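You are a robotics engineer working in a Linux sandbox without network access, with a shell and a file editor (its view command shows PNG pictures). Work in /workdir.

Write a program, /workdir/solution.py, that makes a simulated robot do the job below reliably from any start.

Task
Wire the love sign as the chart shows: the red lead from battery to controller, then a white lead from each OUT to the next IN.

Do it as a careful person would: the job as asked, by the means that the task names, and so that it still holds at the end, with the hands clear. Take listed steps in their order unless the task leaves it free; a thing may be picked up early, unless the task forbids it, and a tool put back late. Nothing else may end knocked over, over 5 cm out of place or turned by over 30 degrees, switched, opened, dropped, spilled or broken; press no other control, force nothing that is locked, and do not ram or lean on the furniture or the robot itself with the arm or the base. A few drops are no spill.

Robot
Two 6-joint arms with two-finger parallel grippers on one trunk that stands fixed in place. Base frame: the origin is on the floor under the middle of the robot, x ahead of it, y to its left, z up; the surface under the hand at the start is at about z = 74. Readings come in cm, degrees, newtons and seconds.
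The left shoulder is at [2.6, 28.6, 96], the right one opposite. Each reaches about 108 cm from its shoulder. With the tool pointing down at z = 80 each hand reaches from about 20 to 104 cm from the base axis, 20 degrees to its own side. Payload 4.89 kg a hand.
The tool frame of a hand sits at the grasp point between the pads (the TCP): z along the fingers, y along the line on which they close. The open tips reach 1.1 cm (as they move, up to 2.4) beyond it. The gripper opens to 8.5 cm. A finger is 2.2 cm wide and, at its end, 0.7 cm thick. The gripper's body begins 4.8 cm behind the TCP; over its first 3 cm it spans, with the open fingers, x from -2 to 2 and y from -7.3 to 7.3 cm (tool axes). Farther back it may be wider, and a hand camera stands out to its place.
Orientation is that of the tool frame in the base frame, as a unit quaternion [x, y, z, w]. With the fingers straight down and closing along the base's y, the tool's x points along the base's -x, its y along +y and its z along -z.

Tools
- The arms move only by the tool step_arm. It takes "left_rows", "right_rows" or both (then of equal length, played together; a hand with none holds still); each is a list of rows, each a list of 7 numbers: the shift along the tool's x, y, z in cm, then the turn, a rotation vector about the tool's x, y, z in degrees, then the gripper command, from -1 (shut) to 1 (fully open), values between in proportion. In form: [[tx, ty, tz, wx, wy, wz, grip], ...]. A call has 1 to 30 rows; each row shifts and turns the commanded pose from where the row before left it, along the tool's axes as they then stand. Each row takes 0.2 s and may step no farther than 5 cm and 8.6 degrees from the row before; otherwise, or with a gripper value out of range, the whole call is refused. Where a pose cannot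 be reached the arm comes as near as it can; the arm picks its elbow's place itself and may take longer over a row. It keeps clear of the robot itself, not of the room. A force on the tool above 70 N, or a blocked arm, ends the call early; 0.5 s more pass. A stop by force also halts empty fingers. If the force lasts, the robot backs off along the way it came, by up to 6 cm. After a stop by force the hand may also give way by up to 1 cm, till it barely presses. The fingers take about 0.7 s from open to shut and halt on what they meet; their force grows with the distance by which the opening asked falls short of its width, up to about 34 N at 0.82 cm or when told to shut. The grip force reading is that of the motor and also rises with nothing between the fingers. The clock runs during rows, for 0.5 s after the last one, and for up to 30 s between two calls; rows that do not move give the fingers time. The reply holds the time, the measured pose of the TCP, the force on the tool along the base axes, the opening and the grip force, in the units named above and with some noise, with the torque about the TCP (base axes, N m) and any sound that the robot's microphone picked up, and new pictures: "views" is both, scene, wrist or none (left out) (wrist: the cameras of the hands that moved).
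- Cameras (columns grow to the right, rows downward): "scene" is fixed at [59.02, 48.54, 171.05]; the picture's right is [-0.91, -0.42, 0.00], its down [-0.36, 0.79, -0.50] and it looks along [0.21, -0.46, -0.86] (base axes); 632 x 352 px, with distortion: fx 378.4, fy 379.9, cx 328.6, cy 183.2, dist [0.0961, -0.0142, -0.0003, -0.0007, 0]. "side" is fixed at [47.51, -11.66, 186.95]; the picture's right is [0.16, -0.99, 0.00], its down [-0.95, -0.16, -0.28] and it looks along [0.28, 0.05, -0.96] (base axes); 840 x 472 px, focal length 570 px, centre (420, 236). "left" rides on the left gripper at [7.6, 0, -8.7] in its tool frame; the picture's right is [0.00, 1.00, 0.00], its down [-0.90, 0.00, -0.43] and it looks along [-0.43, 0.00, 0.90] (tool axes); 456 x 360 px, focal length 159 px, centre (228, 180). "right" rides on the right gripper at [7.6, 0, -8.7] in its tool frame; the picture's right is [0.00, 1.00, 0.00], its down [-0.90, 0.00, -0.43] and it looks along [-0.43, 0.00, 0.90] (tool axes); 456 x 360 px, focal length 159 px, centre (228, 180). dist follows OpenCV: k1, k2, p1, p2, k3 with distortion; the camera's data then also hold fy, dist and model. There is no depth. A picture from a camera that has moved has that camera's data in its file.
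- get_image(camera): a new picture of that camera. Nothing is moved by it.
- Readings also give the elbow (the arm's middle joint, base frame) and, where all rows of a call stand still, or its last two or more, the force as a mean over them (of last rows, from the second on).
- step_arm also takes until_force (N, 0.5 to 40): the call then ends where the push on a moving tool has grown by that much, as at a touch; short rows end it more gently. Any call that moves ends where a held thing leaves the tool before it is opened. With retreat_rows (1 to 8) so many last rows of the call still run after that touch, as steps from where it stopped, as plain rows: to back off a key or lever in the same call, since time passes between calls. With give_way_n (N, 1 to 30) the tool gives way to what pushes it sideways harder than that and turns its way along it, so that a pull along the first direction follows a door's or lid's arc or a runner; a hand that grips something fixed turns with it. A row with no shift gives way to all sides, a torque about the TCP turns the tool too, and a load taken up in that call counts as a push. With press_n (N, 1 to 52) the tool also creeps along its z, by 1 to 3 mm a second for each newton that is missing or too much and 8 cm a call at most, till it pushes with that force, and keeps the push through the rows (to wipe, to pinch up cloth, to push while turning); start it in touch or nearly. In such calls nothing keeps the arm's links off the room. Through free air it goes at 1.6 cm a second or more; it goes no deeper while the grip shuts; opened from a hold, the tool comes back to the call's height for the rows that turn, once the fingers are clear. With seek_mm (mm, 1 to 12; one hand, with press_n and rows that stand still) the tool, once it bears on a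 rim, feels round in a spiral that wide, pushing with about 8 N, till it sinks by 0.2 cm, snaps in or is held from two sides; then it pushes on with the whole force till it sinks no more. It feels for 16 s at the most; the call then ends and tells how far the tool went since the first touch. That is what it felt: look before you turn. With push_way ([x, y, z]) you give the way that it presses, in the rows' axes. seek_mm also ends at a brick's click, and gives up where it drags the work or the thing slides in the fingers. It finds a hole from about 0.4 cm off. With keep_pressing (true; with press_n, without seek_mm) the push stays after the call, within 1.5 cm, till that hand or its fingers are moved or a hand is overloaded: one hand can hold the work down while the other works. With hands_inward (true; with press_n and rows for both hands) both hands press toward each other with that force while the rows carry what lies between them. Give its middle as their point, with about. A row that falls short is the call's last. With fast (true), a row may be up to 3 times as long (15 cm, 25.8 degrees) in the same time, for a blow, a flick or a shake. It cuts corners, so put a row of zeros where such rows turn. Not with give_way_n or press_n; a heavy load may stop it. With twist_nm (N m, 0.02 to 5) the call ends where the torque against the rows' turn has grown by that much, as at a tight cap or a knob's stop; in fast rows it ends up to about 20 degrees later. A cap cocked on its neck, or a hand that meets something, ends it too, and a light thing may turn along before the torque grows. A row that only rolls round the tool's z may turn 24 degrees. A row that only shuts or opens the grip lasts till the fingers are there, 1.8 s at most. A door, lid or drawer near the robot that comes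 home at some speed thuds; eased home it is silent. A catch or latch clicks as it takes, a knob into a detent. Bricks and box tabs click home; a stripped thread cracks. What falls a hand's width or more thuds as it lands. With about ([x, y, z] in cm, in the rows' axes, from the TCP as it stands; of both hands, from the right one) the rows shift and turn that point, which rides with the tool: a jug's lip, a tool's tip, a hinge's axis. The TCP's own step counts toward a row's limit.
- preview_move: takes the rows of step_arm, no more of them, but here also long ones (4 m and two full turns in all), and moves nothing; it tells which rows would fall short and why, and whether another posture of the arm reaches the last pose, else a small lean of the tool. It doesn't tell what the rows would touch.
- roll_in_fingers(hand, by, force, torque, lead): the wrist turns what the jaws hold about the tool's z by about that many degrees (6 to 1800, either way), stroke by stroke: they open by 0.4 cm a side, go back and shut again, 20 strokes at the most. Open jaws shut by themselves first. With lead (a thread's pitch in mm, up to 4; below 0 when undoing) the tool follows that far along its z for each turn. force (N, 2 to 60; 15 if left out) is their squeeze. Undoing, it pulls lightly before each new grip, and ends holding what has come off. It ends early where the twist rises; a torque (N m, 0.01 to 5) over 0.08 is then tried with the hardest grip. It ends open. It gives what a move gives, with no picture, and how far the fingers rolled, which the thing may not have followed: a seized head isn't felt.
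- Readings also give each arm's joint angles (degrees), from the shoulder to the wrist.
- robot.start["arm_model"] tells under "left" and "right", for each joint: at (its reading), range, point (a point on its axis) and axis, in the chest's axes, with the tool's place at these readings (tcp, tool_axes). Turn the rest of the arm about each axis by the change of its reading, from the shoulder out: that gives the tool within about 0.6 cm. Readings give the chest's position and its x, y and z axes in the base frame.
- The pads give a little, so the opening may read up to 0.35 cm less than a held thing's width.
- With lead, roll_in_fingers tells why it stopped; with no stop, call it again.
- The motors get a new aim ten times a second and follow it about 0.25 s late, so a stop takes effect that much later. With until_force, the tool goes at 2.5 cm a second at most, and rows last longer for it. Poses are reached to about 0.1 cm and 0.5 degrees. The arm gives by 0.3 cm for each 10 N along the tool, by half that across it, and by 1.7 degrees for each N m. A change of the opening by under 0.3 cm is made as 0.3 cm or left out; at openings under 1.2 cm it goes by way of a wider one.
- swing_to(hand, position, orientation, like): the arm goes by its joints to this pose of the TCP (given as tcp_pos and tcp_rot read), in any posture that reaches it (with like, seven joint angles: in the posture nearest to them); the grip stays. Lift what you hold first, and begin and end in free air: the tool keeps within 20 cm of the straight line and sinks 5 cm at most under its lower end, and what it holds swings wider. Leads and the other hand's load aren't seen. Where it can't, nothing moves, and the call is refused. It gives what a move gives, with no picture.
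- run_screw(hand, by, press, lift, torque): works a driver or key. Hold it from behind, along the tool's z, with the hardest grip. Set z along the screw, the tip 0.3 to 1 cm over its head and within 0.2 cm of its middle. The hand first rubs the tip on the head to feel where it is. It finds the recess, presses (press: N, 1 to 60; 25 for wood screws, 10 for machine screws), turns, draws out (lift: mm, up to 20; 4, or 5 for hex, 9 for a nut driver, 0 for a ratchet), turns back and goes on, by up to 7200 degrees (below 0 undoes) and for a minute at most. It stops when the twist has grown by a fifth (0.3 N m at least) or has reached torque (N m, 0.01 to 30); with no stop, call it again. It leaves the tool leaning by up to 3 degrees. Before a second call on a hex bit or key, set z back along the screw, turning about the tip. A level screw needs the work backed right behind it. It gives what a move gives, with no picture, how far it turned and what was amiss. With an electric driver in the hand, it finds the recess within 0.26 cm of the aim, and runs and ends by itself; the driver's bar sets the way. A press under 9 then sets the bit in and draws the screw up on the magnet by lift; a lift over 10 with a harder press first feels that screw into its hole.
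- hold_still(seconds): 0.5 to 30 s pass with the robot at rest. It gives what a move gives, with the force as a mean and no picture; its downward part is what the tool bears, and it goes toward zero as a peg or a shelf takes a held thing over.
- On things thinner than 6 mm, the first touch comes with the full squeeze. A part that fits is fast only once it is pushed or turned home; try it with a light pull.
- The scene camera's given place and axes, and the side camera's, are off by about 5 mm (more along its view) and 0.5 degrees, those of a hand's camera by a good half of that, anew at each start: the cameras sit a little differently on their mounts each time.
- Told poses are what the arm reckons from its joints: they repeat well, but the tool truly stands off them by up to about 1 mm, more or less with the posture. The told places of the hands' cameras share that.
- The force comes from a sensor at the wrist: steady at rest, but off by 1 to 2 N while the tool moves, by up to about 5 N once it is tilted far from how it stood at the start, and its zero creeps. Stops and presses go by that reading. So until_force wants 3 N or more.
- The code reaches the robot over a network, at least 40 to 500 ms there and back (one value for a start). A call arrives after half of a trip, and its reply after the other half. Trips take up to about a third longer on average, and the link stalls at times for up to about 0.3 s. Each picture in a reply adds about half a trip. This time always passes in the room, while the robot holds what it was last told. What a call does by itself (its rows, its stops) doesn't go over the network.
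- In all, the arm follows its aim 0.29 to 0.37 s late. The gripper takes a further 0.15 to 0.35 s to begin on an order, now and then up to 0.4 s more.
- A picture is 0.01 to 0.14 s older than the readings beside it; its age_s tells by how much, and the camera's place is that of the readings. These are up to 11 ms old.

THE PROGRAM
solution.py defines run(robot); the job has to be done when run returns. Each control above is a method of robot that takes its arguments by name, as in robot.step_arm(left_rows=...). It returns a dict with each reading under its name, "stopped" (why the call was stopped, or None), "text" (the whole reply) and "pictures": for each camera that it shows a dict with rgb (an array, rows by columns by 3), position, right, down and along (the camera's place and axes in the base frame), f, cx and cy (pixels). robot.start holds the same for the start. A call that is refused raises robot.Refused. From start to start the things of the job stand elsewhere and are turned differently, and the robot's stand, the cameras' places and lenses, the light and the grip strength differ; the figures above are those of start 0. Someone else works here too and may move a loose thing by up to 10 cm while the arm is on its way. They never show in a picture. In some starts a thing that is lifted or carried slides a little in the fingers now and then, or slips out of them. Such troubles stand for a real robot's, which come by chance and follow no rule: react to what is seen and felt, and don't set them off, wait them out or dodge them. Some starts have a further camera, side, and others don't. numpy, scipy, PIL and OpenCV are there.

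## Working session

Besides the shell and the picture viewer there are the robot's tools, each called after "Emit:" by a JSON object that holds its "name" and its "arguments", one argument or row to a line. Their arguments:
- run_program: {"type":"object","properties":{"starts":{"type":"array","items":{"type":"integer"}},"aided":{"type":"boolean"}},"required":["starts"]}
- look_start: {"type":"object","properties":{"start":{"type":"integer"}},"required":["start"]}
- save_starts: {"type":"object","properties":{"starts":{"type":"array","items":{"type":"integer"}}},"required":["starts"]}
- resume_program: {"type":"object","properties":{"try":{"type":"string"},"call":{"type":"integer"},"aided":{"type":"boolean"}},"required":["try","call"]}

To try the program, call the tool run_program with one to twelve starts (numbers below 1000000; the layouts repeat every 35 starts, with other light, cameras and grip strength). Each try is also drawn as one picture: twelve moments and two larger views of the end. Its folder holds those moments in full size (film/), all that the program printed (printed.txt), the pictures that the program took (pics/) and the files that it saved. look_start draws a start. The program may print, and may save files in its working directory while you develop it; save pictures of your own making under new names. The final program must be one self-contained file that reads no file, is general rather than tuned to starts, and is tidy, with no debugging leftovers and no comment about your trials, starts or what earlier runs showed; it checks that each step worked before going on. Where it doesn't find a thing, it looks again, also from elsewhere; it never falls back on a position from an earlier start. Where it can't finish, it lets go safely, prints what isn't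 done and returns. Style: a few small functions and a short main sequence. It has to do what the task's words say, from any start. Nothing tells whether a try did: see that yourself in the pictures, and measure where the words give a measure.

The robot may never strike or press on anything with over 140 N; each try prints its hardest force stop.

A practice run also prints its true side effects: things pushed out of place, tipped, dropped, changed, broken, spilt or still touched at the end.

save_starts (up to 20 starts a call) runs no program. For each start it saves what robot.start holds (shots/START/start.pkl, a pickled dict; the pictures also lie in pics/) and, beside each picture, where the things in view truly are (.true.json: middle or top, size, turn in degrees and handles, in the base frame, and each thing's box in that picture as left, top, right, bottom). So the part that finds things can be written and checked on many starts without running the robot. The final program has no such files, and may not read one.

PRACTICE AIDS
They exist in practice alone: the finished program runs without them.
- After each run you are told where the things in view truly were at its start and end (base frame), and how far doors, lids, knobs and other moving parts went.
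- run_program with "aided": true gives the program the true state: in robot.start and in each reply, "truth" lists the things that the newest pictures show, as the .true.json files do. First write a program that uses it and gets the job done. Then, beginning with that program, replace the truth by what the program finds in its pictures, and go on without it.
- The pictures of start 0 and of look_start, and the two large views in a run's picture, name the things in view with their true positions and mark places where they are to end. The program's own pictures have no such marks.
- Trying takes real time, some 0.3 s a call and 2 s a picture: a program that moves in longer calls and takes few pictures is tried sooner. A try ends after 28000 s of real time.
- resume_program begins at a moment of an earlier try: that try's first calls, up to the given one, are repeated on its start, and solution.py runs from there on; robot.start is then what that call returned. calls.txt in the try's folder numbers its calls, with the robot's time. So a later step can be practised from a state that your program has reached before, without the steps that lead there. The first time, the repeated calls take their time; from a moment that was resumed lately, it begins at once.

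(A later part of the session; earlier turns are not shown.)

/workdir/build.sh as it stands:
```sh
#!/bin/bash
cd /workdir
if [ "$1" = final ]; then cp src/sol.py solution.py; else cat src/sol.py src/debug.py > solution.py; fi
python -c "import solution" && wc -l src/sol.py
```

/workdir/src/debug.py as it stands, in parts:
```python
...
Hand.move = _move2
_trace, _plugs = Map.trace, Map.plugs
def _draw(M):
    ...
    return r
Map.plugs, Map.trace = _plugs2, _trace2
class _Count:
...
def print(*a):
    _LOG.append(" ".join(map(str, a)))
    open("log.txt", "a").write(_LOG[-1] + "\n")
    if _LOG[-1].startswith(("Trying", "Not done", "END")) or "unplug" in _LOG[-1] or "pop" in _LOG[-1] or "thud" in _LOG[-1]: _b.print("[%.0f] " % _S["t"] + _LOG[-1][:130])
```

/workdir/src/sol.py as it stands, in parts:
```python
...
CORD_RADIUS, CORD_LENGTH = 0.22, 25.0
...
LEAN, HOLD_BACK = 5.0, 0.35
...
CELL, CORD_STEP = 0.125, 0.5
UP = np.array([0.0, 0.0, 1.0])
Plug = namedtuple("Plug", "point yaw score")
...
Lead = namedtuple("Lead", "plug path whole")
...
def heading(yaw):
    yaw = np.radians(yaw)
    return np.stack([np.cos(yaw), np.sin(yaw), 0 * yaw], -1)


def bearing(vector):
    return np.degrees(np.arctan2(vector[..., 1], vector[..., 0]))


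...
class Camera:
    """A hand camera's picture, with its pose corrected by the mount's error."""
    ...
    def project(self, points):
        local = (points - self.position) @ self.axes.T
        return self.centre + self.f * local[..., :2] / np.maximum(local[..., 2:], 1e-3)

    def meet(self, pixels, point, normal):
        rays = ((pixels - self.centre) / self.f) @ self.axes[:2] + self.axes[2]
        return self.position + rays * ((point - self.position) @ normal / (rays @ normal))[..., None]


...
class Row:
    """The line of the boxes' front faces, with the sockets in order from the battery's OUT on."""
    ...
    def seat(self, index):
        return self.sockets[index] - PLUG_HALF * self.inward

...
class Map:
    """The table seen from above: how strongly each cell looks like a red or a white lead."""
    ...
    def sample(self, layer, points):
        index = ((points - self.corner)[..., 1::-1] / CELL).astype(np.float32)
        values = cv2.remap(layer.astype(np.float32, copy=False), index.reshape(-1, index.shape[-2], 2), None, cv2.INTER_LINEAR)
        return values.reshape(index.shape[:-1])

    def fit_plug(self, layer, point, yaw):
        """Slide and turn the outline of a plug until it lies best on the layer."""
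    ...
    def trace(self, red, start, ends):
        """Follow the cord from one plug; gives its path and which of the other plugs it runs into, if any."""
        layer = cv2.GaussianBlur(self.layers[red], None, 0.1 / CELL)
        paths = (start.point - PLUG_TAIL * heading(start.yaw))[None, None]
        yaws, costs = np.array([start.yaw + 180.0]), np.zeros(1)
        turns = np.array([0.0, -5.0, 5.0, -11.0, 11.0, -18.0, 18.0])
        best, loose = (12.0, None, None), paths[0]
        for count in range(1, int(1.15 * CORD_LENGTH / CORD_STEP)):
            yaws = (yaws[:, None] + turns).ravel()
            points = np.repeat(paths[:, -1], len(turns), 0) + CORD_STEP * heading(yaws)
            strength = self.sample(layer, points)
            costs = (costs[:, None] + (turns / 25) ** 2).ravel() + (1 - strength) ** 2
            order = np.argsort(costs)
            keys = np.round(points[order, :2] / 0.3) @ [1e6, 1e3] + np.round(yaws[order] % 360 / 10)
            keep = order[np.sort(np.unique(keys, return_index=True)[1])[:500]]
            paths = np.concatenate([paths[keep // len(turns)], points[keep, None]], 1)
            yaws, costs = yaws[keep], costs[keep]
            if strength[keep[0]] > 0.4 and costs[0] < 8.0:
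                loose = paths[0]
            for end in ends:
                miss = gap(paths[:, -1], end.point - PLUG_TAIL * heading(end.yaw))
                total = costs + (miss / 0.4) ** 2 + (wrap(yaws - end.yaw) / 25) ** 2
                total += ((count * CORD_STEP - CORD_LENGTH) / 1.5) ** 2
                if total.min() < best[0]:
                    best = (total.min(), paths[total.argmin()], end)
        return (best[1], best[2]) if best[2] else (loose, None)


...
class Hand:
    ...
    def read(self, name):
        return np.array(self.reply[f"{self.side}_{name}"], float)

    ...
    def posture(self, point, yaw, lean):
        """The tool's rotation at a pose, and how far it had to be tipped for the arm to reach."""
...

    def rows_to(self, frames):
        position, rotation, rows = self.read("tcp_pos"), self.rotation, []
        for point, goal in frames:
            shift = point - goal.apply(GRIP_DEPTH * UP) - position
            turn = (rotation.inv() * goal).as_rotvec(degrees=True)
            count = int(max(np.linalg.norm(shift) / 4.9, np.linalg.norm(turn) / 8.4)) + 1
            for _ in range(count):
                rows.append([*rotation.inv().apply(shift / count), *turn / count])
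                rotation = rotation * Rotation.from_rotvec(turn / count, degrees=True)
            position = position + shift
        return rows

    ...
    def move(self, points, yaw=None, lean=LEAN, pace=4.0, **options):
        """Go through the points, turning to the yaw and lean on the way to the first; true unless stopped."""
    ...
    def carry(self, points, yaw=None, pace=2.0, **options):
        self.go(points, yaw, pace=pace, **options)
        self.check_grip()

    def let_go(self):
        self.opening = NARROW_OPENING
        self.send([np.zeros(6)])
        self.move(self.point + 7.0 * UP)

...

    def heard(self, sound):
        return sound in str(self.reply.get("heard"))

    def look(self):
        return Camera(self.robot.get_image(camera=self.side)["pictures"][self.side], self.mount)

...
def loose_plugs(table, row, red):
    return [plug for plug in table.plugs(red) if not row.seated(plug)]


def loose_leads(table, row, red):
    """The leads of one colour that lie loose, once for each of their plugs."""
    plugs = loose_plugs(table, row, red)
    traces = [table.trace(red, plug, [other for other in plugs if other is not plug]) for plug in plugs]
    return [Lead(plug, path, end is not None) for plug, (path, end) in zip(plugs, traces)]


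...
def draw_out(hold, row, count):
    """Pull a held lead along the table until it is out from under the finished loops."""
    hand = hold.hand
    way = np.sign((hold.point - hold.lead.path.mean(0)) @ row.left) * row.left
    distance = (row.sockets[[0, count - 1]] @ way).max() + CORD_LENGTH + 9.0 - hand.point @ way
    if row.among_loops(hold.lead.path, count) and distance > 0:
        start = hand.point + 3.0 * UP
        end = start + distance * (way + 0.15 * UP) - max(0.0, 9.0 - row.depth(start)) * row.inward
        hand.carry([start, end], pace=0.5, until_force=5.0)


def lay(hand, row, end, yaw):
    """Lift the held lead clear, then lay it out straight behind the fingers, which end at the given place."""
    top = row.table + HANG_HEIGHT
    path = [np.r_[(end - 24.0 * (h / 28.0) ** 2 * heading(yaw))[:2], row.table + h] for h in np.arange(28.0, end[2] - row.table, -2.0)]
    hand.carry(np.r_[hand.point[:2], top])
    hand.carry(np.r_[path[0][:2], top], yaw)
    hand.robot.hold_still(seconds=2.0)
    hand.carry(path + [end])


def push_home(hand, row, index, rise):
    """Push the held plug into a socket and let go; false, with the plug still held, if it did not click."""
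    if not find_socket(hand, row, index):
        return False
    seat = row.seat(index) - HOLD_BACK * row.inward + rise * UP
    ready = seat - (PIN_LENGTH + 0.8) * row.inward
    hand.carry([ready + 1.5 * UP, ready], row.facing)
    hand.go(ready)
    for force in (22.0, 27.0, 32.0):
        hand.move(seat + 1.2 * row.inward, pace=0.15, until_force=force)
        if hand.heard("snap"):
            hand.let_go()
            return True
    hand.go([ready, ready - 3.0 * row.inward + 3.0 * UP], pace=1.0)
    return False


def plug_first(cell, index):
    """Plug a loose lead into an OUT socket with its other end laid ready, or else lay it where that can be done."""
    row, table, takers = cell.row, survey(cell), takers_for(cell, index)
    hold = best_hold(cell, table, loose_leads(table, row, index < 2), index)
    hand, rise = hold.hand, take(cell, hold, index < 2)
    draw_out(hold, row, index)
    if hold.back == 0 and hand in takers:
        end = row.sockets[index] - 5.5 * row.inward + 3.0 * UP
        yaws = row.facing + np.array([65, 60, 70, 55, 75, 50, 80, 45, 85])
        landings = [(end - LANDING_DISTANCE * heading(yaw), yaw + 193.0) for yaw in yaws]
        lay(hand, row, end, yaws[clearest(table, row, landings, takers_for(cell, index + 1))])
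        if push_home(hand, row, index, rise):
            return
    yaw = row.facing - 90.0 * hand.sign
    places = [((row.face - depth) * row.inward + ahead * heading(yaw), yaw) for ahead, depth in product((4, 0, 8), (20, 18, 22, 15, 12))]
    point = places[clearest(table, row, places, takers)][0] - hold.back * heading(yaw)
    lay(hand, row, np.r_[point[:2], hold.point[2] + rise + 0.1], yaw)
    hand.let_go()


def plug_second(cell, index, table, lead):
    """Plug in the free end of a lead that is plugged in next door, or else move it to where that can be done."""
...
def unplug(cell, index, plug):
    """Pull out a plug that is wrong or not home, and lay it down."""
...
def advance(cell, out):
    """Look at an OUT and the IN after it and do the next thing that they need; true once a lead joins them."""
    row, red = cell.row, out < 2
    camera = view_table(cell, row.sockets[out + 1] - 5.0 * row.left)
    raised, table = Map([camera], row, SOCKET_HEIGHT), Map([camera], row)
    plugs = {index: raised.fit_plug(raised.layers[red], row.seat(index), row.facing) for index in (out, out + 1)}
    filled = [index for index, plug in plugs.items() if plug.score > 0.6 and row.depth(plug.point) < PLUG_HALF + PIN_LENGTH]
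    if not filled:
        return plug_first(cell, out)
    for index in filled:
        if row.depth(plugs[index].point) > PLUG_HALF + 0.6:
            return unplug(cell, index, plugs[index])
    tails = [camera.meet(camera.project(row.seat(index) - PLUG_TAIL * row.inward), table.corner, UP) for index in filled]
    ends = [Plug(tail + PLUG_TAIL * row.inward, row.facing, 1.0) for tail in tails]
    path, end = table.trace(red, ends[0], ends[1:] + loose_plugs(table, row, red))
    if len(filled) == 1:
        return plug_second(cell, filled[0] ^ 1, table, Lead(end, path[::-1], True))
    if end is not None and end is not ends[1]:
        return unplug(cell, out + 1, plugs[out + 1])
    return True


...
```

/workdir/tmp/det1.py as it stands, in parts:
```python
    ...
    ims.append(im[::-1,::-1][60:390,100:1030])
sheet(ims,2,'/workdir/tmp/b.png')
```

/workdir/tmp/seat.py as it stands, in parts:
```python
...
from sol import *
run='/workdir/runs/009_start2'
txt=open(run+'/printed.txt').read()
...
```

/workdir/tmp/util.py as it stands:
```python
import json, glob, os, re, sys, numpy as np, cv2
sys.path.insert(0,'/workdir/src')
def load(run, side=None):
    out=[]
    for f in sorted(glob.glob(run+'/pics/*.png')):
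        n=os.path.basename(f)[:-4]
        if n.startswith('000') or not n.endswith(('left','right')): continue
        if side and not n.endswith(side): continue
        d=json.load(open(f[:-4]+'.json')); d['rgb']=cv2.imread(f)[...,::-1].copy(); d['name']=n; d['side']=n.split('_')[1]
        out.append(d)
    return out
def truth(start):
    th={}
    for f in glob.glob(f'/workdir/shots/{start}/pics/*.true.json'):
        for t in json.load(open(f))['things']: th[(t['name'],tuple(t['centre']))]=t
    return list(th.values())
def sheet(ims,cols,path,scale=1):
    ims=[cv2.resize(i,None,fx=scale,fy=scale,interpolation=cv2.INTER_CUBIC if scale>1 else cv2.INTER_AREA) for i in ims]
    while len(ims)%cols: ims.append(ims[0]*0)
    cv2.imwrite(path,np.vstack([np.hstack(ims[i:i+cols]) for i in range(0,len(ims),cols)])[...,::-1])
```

```bash
cd /workdir; sed -n '/plug_first  4/,$p' runs/011_start8/log.txt | cut -c1-230 | head -90
```

```text
[320 c156] plug_first  4
     map07 (79.47,-28.73,-95,s0.92) (82.05,1.08,86,s0.91) (72.30,2.69,-92,s0.91) (73.35,-9.89,80,s0.91) (73.26,32.54,87,s0.88) (68.83,-39.15,-98,s0.87)
[340 c168] take  hold(left 72.32,3.03,-92 back 0.0) False
     send left [72.26  2.92 74.72] F [1.  0.7 1.1] w 2.43 touch 
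     send left [72.26  2.91 74.81] F [ 0.3 -0.1  1.2] w 1.4  
     -> take 0.06
[353 c174] draw_out hold(left 72.32,3.03,-92 back 0.0)  4
     send left [ 72.47 -24.35  81.77] F [0.2 0.4 0.4] w 1.4  
[368 c177] lay left  [84.52  3.25 79.24] 44.98
[386 c181] push_home left  4 0.06
     socket 4 [90.01  3.29 76.24] True looks 1
     send left [88.44  3.22 76.45] F [-1.8 -0.5  2. ] w 1.4 touch snap
     send left [88.48  3.31 76.34] F [ 0.7  0.5 -0.1] w 2.43  
     -> push_home True
[399 c188] advance  4
     map08 (73.54,-9.85,82,s0.91) (79.50,-28.96,-94,s0.90) (68.83,-39.90,-99,s0.87) (82.00,0.97,86,s0.83)
[409 c192] plug_second  5  
[409 c192] take  hold(right 79.57,-18.13,-94 back 4.0) False
     send right [ 79.57 -18.1   74.55] F [ 0.5 -0.9  0.7] w 2.4 touch 
     send right [ 79.56 -18.1   74.57] F [ 0.6 -0.8  0.3] w 0.32  
     -> take -0.17
     send right [70.74 -6.87 74.68] F [ 0.8 -0.4  0.5] w 2.43  
[428 c200] advance  4
     map09 (73.38,-9.73,72,s0.92) (84.46,6.89,40,s0.89) (68.82,-39.81,-98,s0.86) (70.61,-17.52,-85,s0.75)
[432 c202] plug_second  5  
[432 c202] take  hold(right 70.37,-9.11,-93 back 7.0) False
     send right [70.4  -9.12 74.84] F [ 0.2 -1.   0.4] w 2.43 touch 
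     send right [70.41 -9.12 74.85] F [ 0.4 -0.8  0.6] w 0.19  
Trying again: the fingers do not hold the lead
     send right [70.41 -9.11 74.86] F [ 0.5 -0.9  0.3] w 2.4  
[446 c208] advance  4
     map10 (73.51,-9.71,73,s0.92) (84.42,6.86,40,s0.89) (68.76,-39.81,-98,s0.88) (70.56,-17.43,-86,s0.76)
[449 c210] plug_second  5  
[449 c210] take  hold(right 70.22,-11.12,-92 back 5.0) False
     send right [ 70.26 -11.12  74.55] F [ 0.3 -1.1  1.3] w 2.4 touch 
     send right [ 70.26 -11.13  74.56] F [ 0.3 -1.2  1. ] w 0.27  
     -> take -0.18
     send right [ 79.06 -12.02  74.68] F [ 0.4 -0.7  0.8] w 2.4  
[468 c218] advance  4
     map11 (73.74,-9.71,74,s0.92) (78.47,-18.33,-100,s0.92) (68.75,-39.80,-97,s0.86) (86.76,10.14,59,s0.66)
[471 c220] plug_second  5  
[471 c220] take  hold(right 78.53,-17.98,-100 back 0.0) False
     send right [ 78.39 -17.9   74.66] F [ 0.3 -0.9  1.6] w 2.4 touch 
     send right [ 78.39 -17.93  74.71] F [ 0.4 -1.   0.8] w 1.35  
     -> take -0.04
[486 c227] push_home right  5 -0.04
     socket 5 [90.06 -3.42 76.24] True looks 1
     send right [88.32 -3.3  76.31] F [-4.2 -0.7  2.8] w 1.35 touch snap
     send right [88.32 -3.31 76.31] F [-0.1 -1.2  0.5] w 2.43  
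     -> push_home True
[501 c234] advance  4
     map12 (73.71,-9.71,74,s0.92) (68.73,-39.75,-97,s0.86) (86.63,11.34,36,s0.68)
     -> advance True
[503 c236] advance  6
[506 c238] plug_first  6
     map13 (73.71,-9.84,73,s0.92) (68.80,-39.12,-97,s0.89) (86.30,11.08,35,s0.84)
[525 c250] take  hold(right 68.84,-38.78,-97 back 0.0) False
     send right [ 68.84 -38.99  74.67] F [ 0.3 -0.7  2. ] w 2.43 touch 
     send right [ 68.88 -38.97  74.72] F [ 0.7 -0.9  0.4] w 1.35  
     -> take -0.02
[542 c258] draw_out hold(right 68.84,-38.78,-97 back 0.0)  6
[542 c258] lay right  [84.52 -9.95 79.29] 69.98
[561 c262] push_home right  6 -0.02
     socket 6 [90.09 -9.89 76.24] True looks 1
     send right [88.44 -9.85 76.31] F [-3.2  0.1  1.9] w 1.35 touch snap
     send right [88.44 -9.85 76.32] F [ 0.6 -0.2  0.6] w 2.43  
     -> push_home True
[576 c269] advance  6
     map14 (72.72,-31.61,-107,s0.91)
[578 c271] plug_second  7  
[578 c271] take  hold(right 72.83,-31.27,-107 back 0.0) False
     send right [ 72.77 -31.19  74.62] F [ 0.7 -0.3  1.2] w 2.43 touch 
     send right [ 72.78 -31.19  74.7 ] F [ 0.4 -0.4  0.5] w 1.4  
     -> take -0.04
[593 c278] push_home right  7 -0.04
     socket 7 [ 90.06 -16.42  76.24] True looks 1
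     send right [ 88.3  -16.31  76.28] F [-4.  -0.2  3. ] w 1.4 touch snap
     send right [ 88.3  -16.31  76.28] F [ 0.  -1.1  0.4] w 2.43  
     -> push_home True
[608 c285] advance  6
     map15
     -> advance True
[610 c287] advance  8
[613 c289] plug_first  8
     map16 (86.29,11.06,36,s0.89)
[632 c301] take  hold(right 80.48,7.17,31 back 7.0) False
     send right [80.51  7.15 74.55] F [-0.6 -1.   4.2] w 2.43  
     send right [80.53  7.16 74.58] F [1.4 1.  5.6] w 0.32  
     -> take -0.16
[649 c307] draw_out hold(right 80.48,7.17,31 back 7.0)  8
```

```bash
cd /workdir && sed -n '/plug_second  3/,/plug_first  6/p' runs/011_start6/log.txt | cut -c1-200 | grep -v "take\|w 2.4" | head -60; ls runs/011_start6/*.png
```

```text
[258 c130] plug_second  3  
     send left [67.95 19.47 74.58] F [0.3 0.2 0.7] w 0.32  
[280 c138] advance  2
     map06 (70.07,-5.86,76,s0.90) (75.26,-8.39,94,s0.88) (64.48,0.58,-94,s0.85) (76.63,-38.47,-86,s0.82) (76.71,13.25,87,s0.74)
[284 c140] plug_second  3  
     send left [64.63  0.95 74.76] F [0.3 0.3 0.2] w 1.34  
[298 c147] push_home left  3 0.13
     socket 3 [84.9   9.7  76.13] True looks 1
     send left [83.29  9.72 76.37] F [-1.   0.8  0.8] w 1.34 touch snap
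     -> push_home True
[313 c154] advance  2
     map07 (70.07,-5.84,76,s0.90) (75.27,-8.45,94,s0.89) (76.61,-38.36,-86,s0.84) (56.85,8.75,165,s0.80) (77.77,13.71,94,s0.69)
[315 c156] unplug  3 plug(83.30,9.66,1,s0.82)
     send left [82.89  9.75 76.14] F [-0.2 -1.7  0.2] w 1.34  
     send left [76.83  9.7  74.77] F [ 0.6 -0.3  0. ] w 1.34  pop
[326 c161] back_box  3
     send left [84.01  6.46 77.  ] F [-8.9  1.4  1.4] w 7.07  
     socket 3 [84.88  9.73 76.13] True looks 1
     -> back_box True
[336 c166] advance  2
     map08 (70.11,-5.85,76,s0.90) (75.29,-8.35,94,s0.89) (77.57,9.61,0,s0.86) (76.67,-38.45,-86,s0.85) (76.57,14.19,64,s0.77)
[338 c168] plug_second  3  
     send left [77.13  9.57 74.65] F [0.3 0.4 0.6] w 2.37 touch 
     send left [77.13  9.57 74.74] F [ 0.4  0.2 -0.5] w 1.34  
[351 c175] push_home left  3 0.11
     socket 3 [84.88  9.76 76.13] True looks 1
     send left [83.14  9.78 76.36] F [-1.   0.2  1.4] w 1.34 touch snap
     -> push_home True
[364 c182] advance  2
     map09 (70.08,-5.91,76,s0.90) (75.29,-8.37,94,s0.89) (57.22,5.72,-180,s0.87) (76.64,-38.46,-86,s0.84) (77.56,13.71,89,s0.71)
[366 c184] unplug  3 plug(83.30,9.66,1,s0.83)
     send left [82.89  9.75 76.2 ] F [ 0.4 -0.6  0. ] w 1.34  
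     send left [76.92  9.81 74.81] F [0.7 0.  0. ] w 1.34  pop
[376 c189] back_box  3
     send left [84.1   6.48 77.01] F [-6.8 -0.4  1.1] w 7.07  
     socket 3 [85.03  9.91 76.13] True looks 1
     -> back_box True
[386 c194] advance  2
     map10 (70.07,-5.86,76,s0.90) (75.27,-8.41,93,s0.89) (77.48,9.63,1,s0.87) (76.64,-38.44,-86,s0.84) (56.70,5.65,-153,s0.82) (76.35,14.04,61,s0.77)
[389 c196] plug_second  3  
     send left [56.8   5.63 74.66] F [-0.3  0.3  1.7] w 2.37 touch 
     send left [56.81  5.63 74.76] F [-0.3  0.3  1.2] w 1.41  
[405 c203] push_home left  3 0.13
     socket 3 [85.    9.91 76.13] True looks 1
     send left [83.38  9.93 76.34] F [-0.7  0.6  0.7] w 1.41 touch snap
     -> push_home True
[422 c210] advance  2
     map11 (70.09,-5.87,76,s0.90) (78.01,7.53,2,s0.89) (75.27,-8.44,94,s0.89) (76.58,-38.17,-87,s0.83) (75.87,14.04,80,s0.77)
     -> advance True
[424 c212] advance  4
[433 c216] plug_first  4
     map12 (76.72,-37.82,-87,s0.93) (70.05,-5.81,76,s0.90) (75.25,-8.32,95,s0.90) (63.01,-34.51,-104,s0.88) (78.13,7.56,2,s0.87) (75.83,13.85,80,s0.78)
     send left [75.74 13.6  74.76] F [-0.3  0.4  0.3] w 1.34  
[468 c234] draw_out hold(left 75.77,13.50,80 back 0.0)  4
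     send left [76.17 64.51 85.22] F [ 0.3  0.3 -0.2] w 1.34  
[494 c238] lay left  [79.51  3.17 79.18] 44.90
[516 c243] push_home left  4 0.13
     socket 4 [84.99  3.42 76.13] True looks 1
     send left [82.74  3.48 76.07] F [ 5.4  0.4 -2.8] w 1.34 touch snap
     -> push_home True
runs/011_start6/film.png
runs/011_start6/map01.png
runs/011_start6/map02.png
runs/011_start6/map03.png
runs/011_start6/map04.png
runs/011_start6/map05.png
runs/011_start6/map06.png
runs/011_start6/map07.png
runs/011_start6/map08.png
runs/011_start6/map09.png
runs/011_start6/map10.png
runs/011_start6/map11.png
runs/011_start6/map12.png
runs/011_start6/map13.png
runs/011_start6/map14.png
runs/011_start6/map15.png
runs/011_start6/map16.png
runs/011_start6/map17.png
runs/011_start6/map18.png
runs/011_start6/map19.png
runs/011_start6/map20.png
runs/011_start6/map21.png
runs/011_start6/map22.png
runs/011_start6/map23.png
runs/011_start6/map24.png
runs/011_start6/map25.png
```

```bash
cd /workdir && cat > tmp/maps.py <<'EOF'
import sys; sys.path.insert(0,'/workdir/tmp')
from util import *
run=glob.glob('/workdir/runs/'+sys.argv[1])[0]
ims=[]
for n in sys.argv[2:]:
    im=cv2.imread(f'{run}/map{int(n):02d}.png')[...,::-1][90:400,150:1000].copy(); im=cv2.resize(im,None,fx=.75,fy=.75,interpolation=cv2.INTER_AREA)
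    cv2.putText(im,n,(5,20),0,.7,(255,255,0),2); im[-1]=90; im[:,-1]=90; ims.append(im)
sheet(ims,2,'/workdir/tmp/a.png')
EOF
python tmp/maps.py 011_start8 7 8 9 10 11 12; cp tmp/a.png tmp/b.png; python tmp/maps.py 011_start6 4 5 6 7 9 11
```

```text
(no output)
```

View /workdir/tmp/b.png

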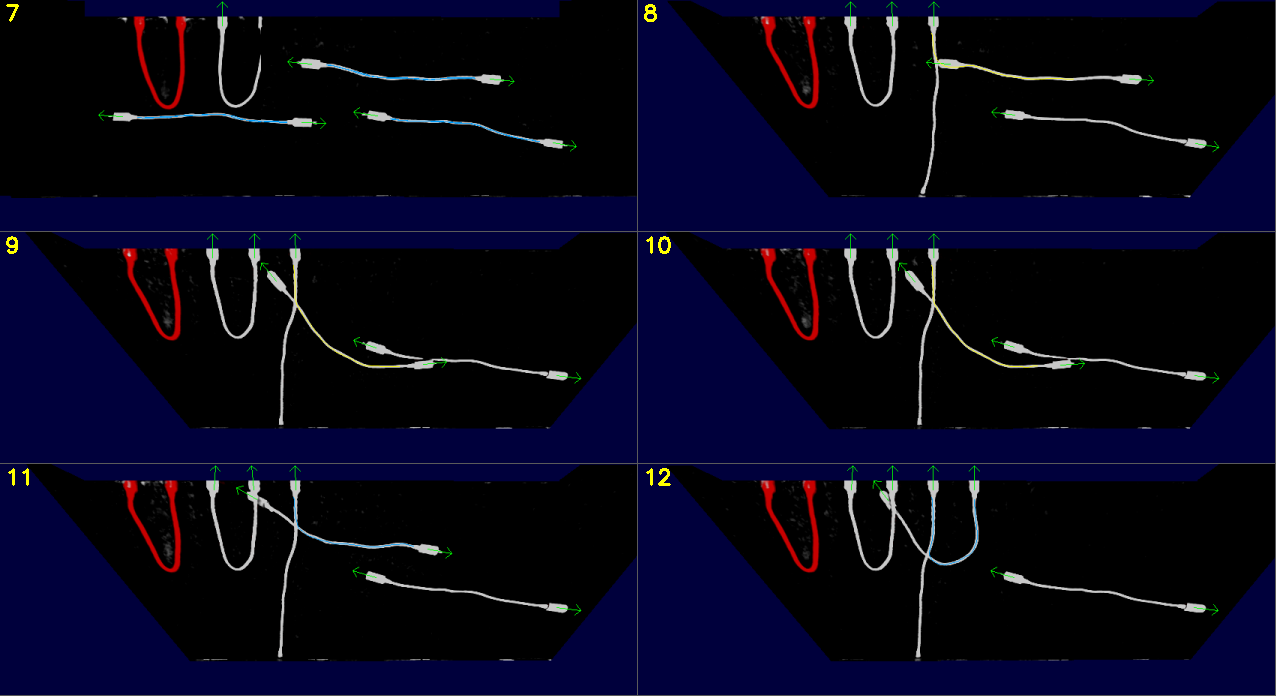

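View /workdir/tmp/a.png

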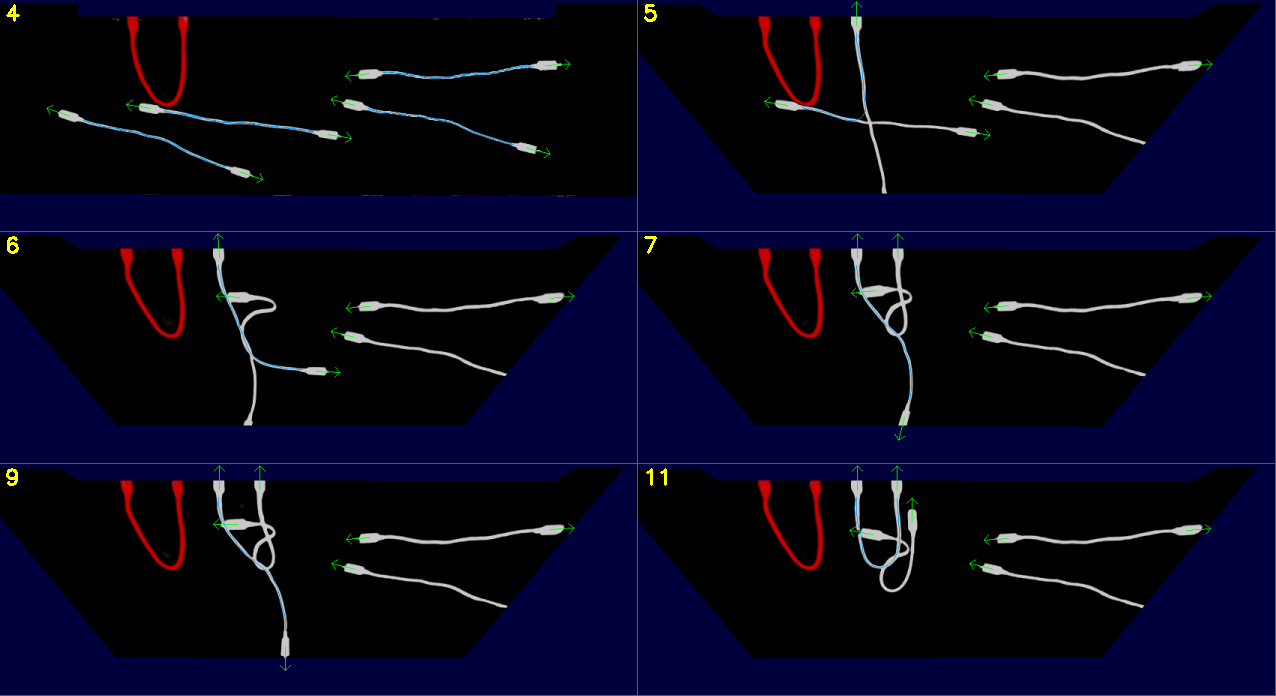

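```bash
cd /workdir && sed -n '/\[649 c307\]/,$p' runs/011_start8/log.txt | cut -c1-150 | grep -v "advance\|plug_first\|-> take\|w 2.4" | head -48; cat > tmp/land.py <<'EOF'
import re,glob,sys,numpy as np
D={}
for f in sorted(sum([glob.glob(f'/workdir/runs/{r}_*/log.txt') for r in sys.argv[1:]],[])):
    L=open(f).read().split('\n')
    for i,l in enumerate(L):
        m=re.search(r'lay \w+ +\[(.*)\] (\S+)',l)
        if m and 'push_home' in L[i+1]:
            e=np.array(m[1].split(),float); phi=round(float(m[2])/5)*5
            t=[re.search(r'hold\(\w+ (\S+),(\S+),(\S+) back (\S+)\)',x) for x in L[i+1:i+14]]; t=[x for x in t if x]
            if not t: continue
            t=t[0]; d=np.array([float(t[1]),float(t[2])])-e[:2]
            D.setdefault(phi,[]).append('%s:%.0f/%.0f/%s%s'%(f.split('start')[1].split('/')[0],np.hypot(*d),np.degrees(np.arctan2(d[1],d[0])),t[3],'' if t[4]=='0.0' else '*'))
for k in sorted(D): print(k,' '.join(D[k]))
EOF
python tmp/land.py 011
```

```text
[649 c307] draw_out hold(right 80.48,7.17,31 back 7.0)  8
     send right [80.62 16.21 78.73] F [ 0.9 -3.3 -0.9] w 0.32 touch 
Trying again: the right arm was stopped (stopped in row 28 (right hand): the force on the tool changed by as much as was asked; the commanded pose now
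     send right [80.61 16.19 75.11] F [ 0.9 -1.8  1.6] w 0.32 touch 
     map17 (80.94,13.72,-8,s0.88)
[683 c325] take  hold(left 80.59,13.77,-8 back 0.0) False
     send left [80.58 13.84 74.79] F [0.4 1.  0.7] w 1.4  
[695 c331] draw_out hold(left 80.59,13.77,-8 back 0.0)  8
     send left [80.58 20.91 78.86] F [ 1.5 -2.6 -0.2] w 1.4 touch 
Trying again: the left arm was stopped (stopped in row 24 (left hand): the force on the tool changed by as much as was asked; the commanded pose now l
     send left [80.61 20.92 75.01] F [ 1.  -2.2  1.4] w 1.4  
     map18 (81.57,19.60,4,s0.86)
[733 c351] take  hold(left 81.22,19.58,4 back 0.0) False
     send left [81.1  19.64 74.82] F [0.4 0.5 0.7] w 1.35  
[744 c357] draw_out hold(left 81.22,19.58,4 back 0.0)  8
     send left [81.16 21.81 78.23] F [ 1. -2.  0.] w 1.35 touch 
Trying again: the left arm was stopped (stopped in row 14 (left hand): the force on the tool changed by as much as was asked; the commanded pose now l
     send left [81.16 21.84 75.08] F [ 1.7 -3.1  3.9] w 1.35  
     map19 (81.54,18.39,-11,s0.84)
[780 c377] take  hold(left 81.20,18.46,-11 back 0.0) False
     send left [81.17 18.45 74.81] F [0.4 0.2 0.8] w 1.35  
[792 c383] draw_out hold(left 81.20,18.46,-11 back 0.0)  8
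     send left [81.24 21.15 78.33] F [ 1.  -2.7  1.1] w 1.35 touch 
Trying again: the left arm was stopped (stopped in row 15 (left hand): the force on the tool changed by as much as was asked; the commanded pose now l
     send left [81.22 21.14 74.88] F [ 1.5 -2.3  1.3] w 1.35  
     map20 (81.65,19.61,-2,s0.86)
[828 c403] take  hold(left 81.30,19.62,-2 back 0.0) False
     send left [81.31 19.63 74.82] F [0.8 0.4 1. ] w 1.35  
[839 c409] draw_out hold(left 81.30,19.62,-2 back 0.0)  8
     send left [ 81.02 -36.34  86.09] F [ 1.2 -1.9 -1.1] w 1.35  
     SHORT left [ 80.99 -50.41  88.32] [ 0.04 14.07 -2.23] [ 40.   89.3   0.    1.7 139.7  93.5  38.2]
[868 c414] lay left  [70.   -4.02 74.92] -90.02
     SHORT left [ 81.02 -36.34 108.04] [ -0.09   0.15 -14.86] [ 40.   84.1   0.    2.6 136.1  93.5  38. ]
     map21 (66.42,-13.16,-176,s0.93)
[919 c438] take  hold(left 66.76,-13.14,-176 back 0.0) False
     send left [ 66.61 -13.16  74.83] F [0.4 0.3 0.6] w 1.35  
[933 c444] draw_out hold(left 66.76,-13.14,-176 back 0.0)  8
     send left [ 66.76 -16.19  78.3 ] F [2.1 2.8 0.4] w 1.35 touch 
Trying again: the left arm was stopped (stopped in row 16 (left hand): the force on the tool changed by as much as was asked; the commanded pose now l
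     send left [ 66.7  -16.2   74.95] F [2.8 3.2 0.6] w 1.35  
     map22 (66.80,-16.14,-149,s0.93)
[972 c464] take  hold(right 67.11,-15.96,-149 back 0.0) False
     send right [ 66.89 -16.06  74.74] F [0.3 0.  0.2] w 1.4  
[990 c472] draw_out hold(right 67.11,-15.96,-149 back 0.0)  8
     send right [ 66.95 -17.82  78.  ] F [ 3.1  2.3 -0.7] w 1.4 touch 
Trying again: the right arm was stopped (stopped in row 13 (right hand): the force on the tool changed by as much as was asked; the commanded pose now
     send right [ 66.91 -17.73  75.03] F [3.5 2.1 0.3] w 1.4  
     map23 (67.81,-17.01,-135,s0.92)
45 2:25/-136/-124 4:25/-138/-130 6:12/164/73* 6:20/-140/-112 8:25/-134/-122 8:22/-103/-94* 9:25/-135/-122
55 2:25/-127/-115 9:25/-124/-107
60 2:25/-121/-105 5:25/-119/-104 5:25/-120/-102 7:25/-120/-105 7:23/-123/-102 7:25/-128/-118 8:25/-120/-101 9:25/-128/-118
65 2:24/-123/-113 3:25/-113/-94 3:24/-118/-104 3:25/-112/-95 3:24/-117/-104 3:24/-107/-72 4:25/-115/-97 4:24/-123/-113 4:25/-117/-99 5:24/-122/-112 6:24/-124/-114 6:25/-118/-100 7:25/-115/-95 7:25/-114/-95 8:25/-139/-158 9:25/-113/-96 9:24/-119/-107
70 4:24/-115/-102 5:24/-117/-105 6:25/-110/-90 8:24/-119/-107
75 5:25/-105/-86
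85 2:24/-96/-74
```

```bash
cd /workdir && cat > tmp/pics.py <<'EOF'
import sys; sys.path.insert(0,'/workdir/tmp')
from util import *
# usage: pics.py run call [call...]  : picture taken at or after that call number; several runs separated by /
ims=[]
for spec in ' '.join(sys.argv[1:]).split('/'):
    a=spec.split(); run=glob.glob('/workdir/runs/'+a[0])[0]; P=load(run)
    calls=[int(l.split()[0]) for l in open(run+'/calls.txt') if 'get_image' in l]
    for c in a[1:]:
        k=[i for i,x in enumerate(calls) if x>=int(c)][0]
        im=P[k]['rgb'][::-1,::-1].copy(); cv2.putText(im,f"{a[0]} c{calls[k]} {P[k]['side']}",(5,20),0,.6,(255,255,0),2); ims.append(im)
sheet(ims,3,'/workdir/tmp/a.png')
EOF
grep -n "lay\|push_home" runs/011_start6/log.txt | head -8; grep -n "lay\|push_home " runs/011_start8/log.txt | head -8;  python tmp/pics.py 011_start8 182 190 76 / 011_start6 122 128 244
```

```text
21:[116 c66] lay left  [79.47 30.66 79.13] 69.90
22:[134 c70] push_home left  0 0.13
26:     -> push_home True
34:[164 c86] push_home left  1 0.12
38:     -> push_home True
50:[223 c117] lay left  [79.45 16.16 79.07] 44.90
51:[242 c121] push_home left  2 0.11
55:     -> push_home True
22:[121 c69] lay left  [84.53 29.26 79.24] 44.98
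23:[138 c73] push_home left  0 0.09
27:     -> push_home True
35:[168 c89] push_home left  1 0.08
39:     -> push_home True
52:[244 c123] lay left  [84.47 16.25 79.24] 59.98
53:[262 c127] push_home left  2 0.09
57:     -> push_home True
```

View /workdir/tmp/a.png

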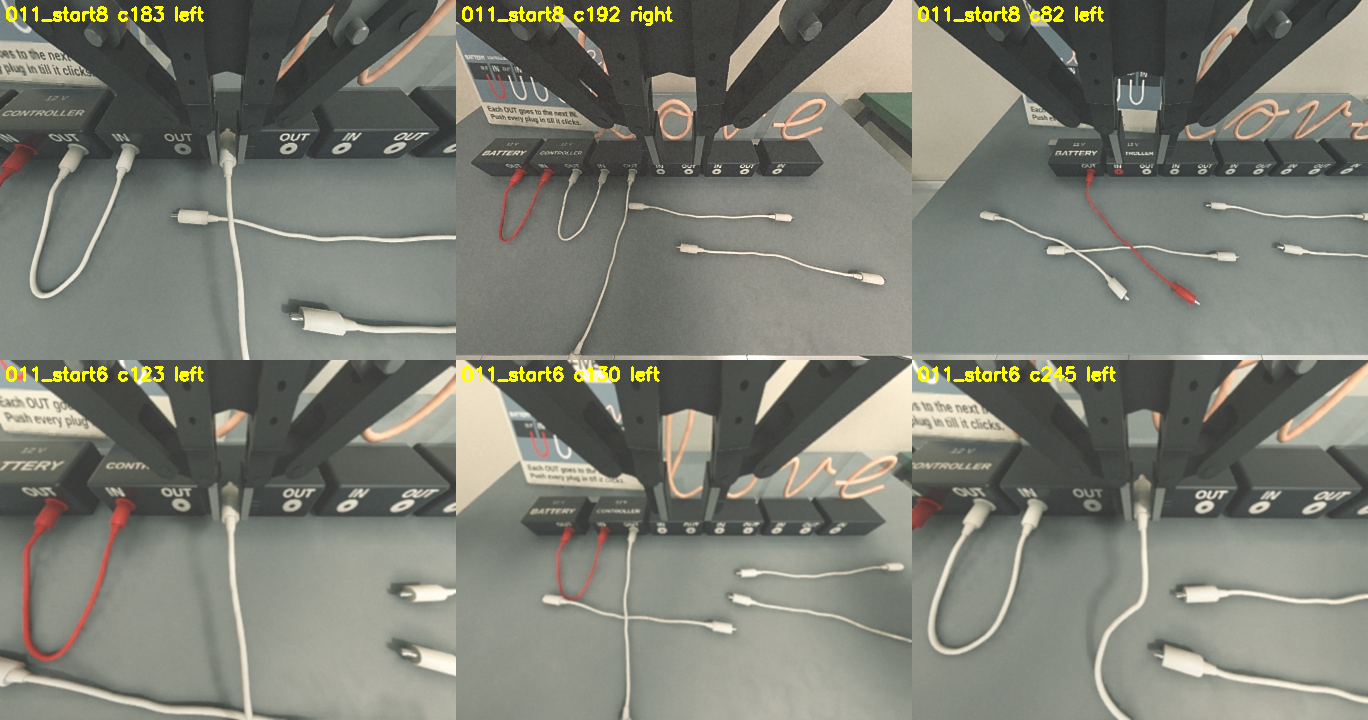

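```bash
cd /workdir && python - <<'EOF'
s=open('src/sol.py').read()
def rep(a,b,n=1):
    global s
    assert s.count(a)>=1,a
    s=s.replace(a,b)
rep('''        best, loose = (12.0, None, None), paths[0]
''','''        options = []
''')
rep('''            if strength[keep[0]] > 0.4 and costs[0] < 8.0:
                loose = paths[0]
''','''            if count == int(0.94 * CORD_LENGTH / CORD_STEP):
                visible = np.flatnonzero(self.sample(layer, paths[0]) > 0.4).max(initial=0)
                options.append((costs[0] + 5.0, paths[0, :visible + 1], None))
''')
rep('''                if total.min() < best[0]:
                    best = (total.min(), paths[total.argmin()], end)
        return (best[1], best[2]) if best[2] else (loose, None)
''','''                options.append((total.min(), paths[total.argmin()], end))
        return min(options, key=lambda option: option[0])[1:]

    def follow(self, red, start, plugs):
        """Trace a cord, but believe only in a far plug whose own cord leads back."""
        end = start
        while True:
            plugs = [plug for plug in plugs if plug is not end]
            path, end = self.trace(red, start, plugs)
            if end is None or self.trace(red, end, [start] + [plug for plug in plugs if plug is not end])[1] is start:
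                return path, end
''')
rep('''    traces = [table.trace(red, plug, [other for other in plugs if other is not plug]) for plug in plugs]
''','''    traces = [table.follow(red, plug, plugs) for plug in plugs]
''')
rep('''    path, end = table.trace(red, ends[0], ends[1:] + loose_plugs(table, row, red))
    if len(filled) == 1:
        return plug_second(cell, filled[0] ^ 1, table, Lead(end, path[::-1], True))
    if end is not None and end is not ends[1]:
        return unplug(cell, out + 1, plugs[out + 1])
''','''    loose = loose_plugs(table, row, red)
    traces = [table.follow(red, end, ends + loose) for end in ends]
    if len(filled) == 1:
        return plug_second(cell, filled[0] ^ 1, table, Lead(traces[0][1], traces[0][0][::-1], True))
    if any(end is plug for _, end in traces for plug in loose):
        return unplug(cell, out + 1, plugs[out + 1])
''')
rep("np.array([65, 60, 70, 55, 75, 50, 80, 45, 85])","np.array([65, 70, 60, 75, 80, 57, 85])")
rep("(20, 18, 22, 15, 12)","(19, 17, 21, 15, 12)")
rep('''    for force in (22.0, 27.0, 32.0):
        hand.move(seat + 1.2 * row.inward, pace=0.15, until_force=force)
        if hand.heard("snap"):
            hand.let_go()
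            return True
''','''    sounds = ""
    for force in (22.0, 26.0, 30.0, 30.0):
        hand.move(seat + 1.2 * row.inward, pace=0.15, until_force=force)
        sounds += str(hand.reply.get("heard"))
        if sounds.rfind("snap") > sounds.rfind("pop") and hand.read("contact_force") @ row.inward < 3.0:
            hand.let_go()
            return True
''')
rep('''    def heard(self, sound):
        return sound in str(self.reply.get("heard"))

''','')
rep('''    def rows_to(self, frames):''','''    def within_reach(self, point):
        """The point itself, or the nearest one toward the shoulder that the tipped hand can get to."""
        while self.posture(point, self.yaw, LEAN)[1] > 35:
            point = point + heading(bearing(self.base - point))
        return point

    def rows_to(self, frames):''')
rep("hand.carry([start, end], pace=0.5, until_force=5.0)","hand.carry([start, hand.within_reach(end)], pace=0.5, until_force=5.0)")
rep("hand.carry(np.r_[hand.point[:2], top])","hand.carry(hand.within_reach(np.r_[hand.point[:2], top]))")
open('src/sol.py','w').write(s)
d=open('src/debug.py').read()
d=d.replace("_trace, _plugs = Map.trace, Map.plugs","_trace, _plugs = Map.follow, Map.plugs").replace("Map.plugs, Map.trace = ","Map.plugs, Map.follow = ")
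open('src/debug.py','w').write(d)
EOF
./build.sh; cat > tmp/retrace.py <<'EOF'
from util import *
from sol import *
def setup(run):
    txt=open(run+'/log.txt').read()
    ms=[np.array(eval(m)) for m in re.findall(r'calibrate \(array\((\[.*?\])\)',txt)]
    calls=[int(l.split()[0]) for l in open(run+'/calls.txt') if 'get_image' in l]
    return dict(zip(calls,[Camera(p,ms[p['side']=='right']) for p in load(run)]))
if __name__=='__main__':
  for run,face,y0,items in (('011_start8',90.,29.25,[(192,4),(202,4),(220,4),(236,4)]),('011_start6',85.,29.25,[(130,2),(140,2),(156,2),(184,2),(212,2)])):
    C=setup('/workdir/runs/'+run); row=Row([[face,y0-6.5*i,76.2] for i in range(10)])
    for c,out in items:
        cam=C[c]; raised,table=Map([cam],row,2.2),Map([cam],row)
        plugs={i:raised.fit_plug(raised.layers[False],row.seat(i),0.) for i in (out,out+1)}
        filled=[i for i,p in plugs.items() if p.score>.6]
        ends=[Plug(cam.meet(cam.project(row.seat(i)-2.5*row.inward),table.corner,UP)+2.5*row.inward,0.,1.) for i in filled]
        loose=loose_plugs(table,row,False)
        print(run,c,filled,[(p[-1].round(0)[:2].tolist(), e is not None) for p,e in [table.follow(False,e,ends+loose) for e in ends]])
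EOF
cd tmp; python retrace.py
```

```text
736 src/sol.py
011_start8 192 [4] [([64.0, 4.0], False)]
011_start8 202 [4] [([64.0, 6.0], False)]
011_start8 220 [4] [([64.0, 6.0], False)]
011_start8 236 [4, 5] [([64.0, 6.0], False), ([85.0, 10.0], True)]
011_start6 130 [2] [([59.0, 13.0], False)]
011_start6 140 [2] [([65.0, 3.0], True)]
011_start6 156 [2, 3] [([59.0, 8.0], True), ([59.0, 8.0], False)]
011_start6 184 [2, 3] [([60.0, 6.0], True), ([60.0, 6.0], False)]
011_start6 212 [2, 3] [([82.0, 10.0], True), ([82.0, 17.0], True)]
```

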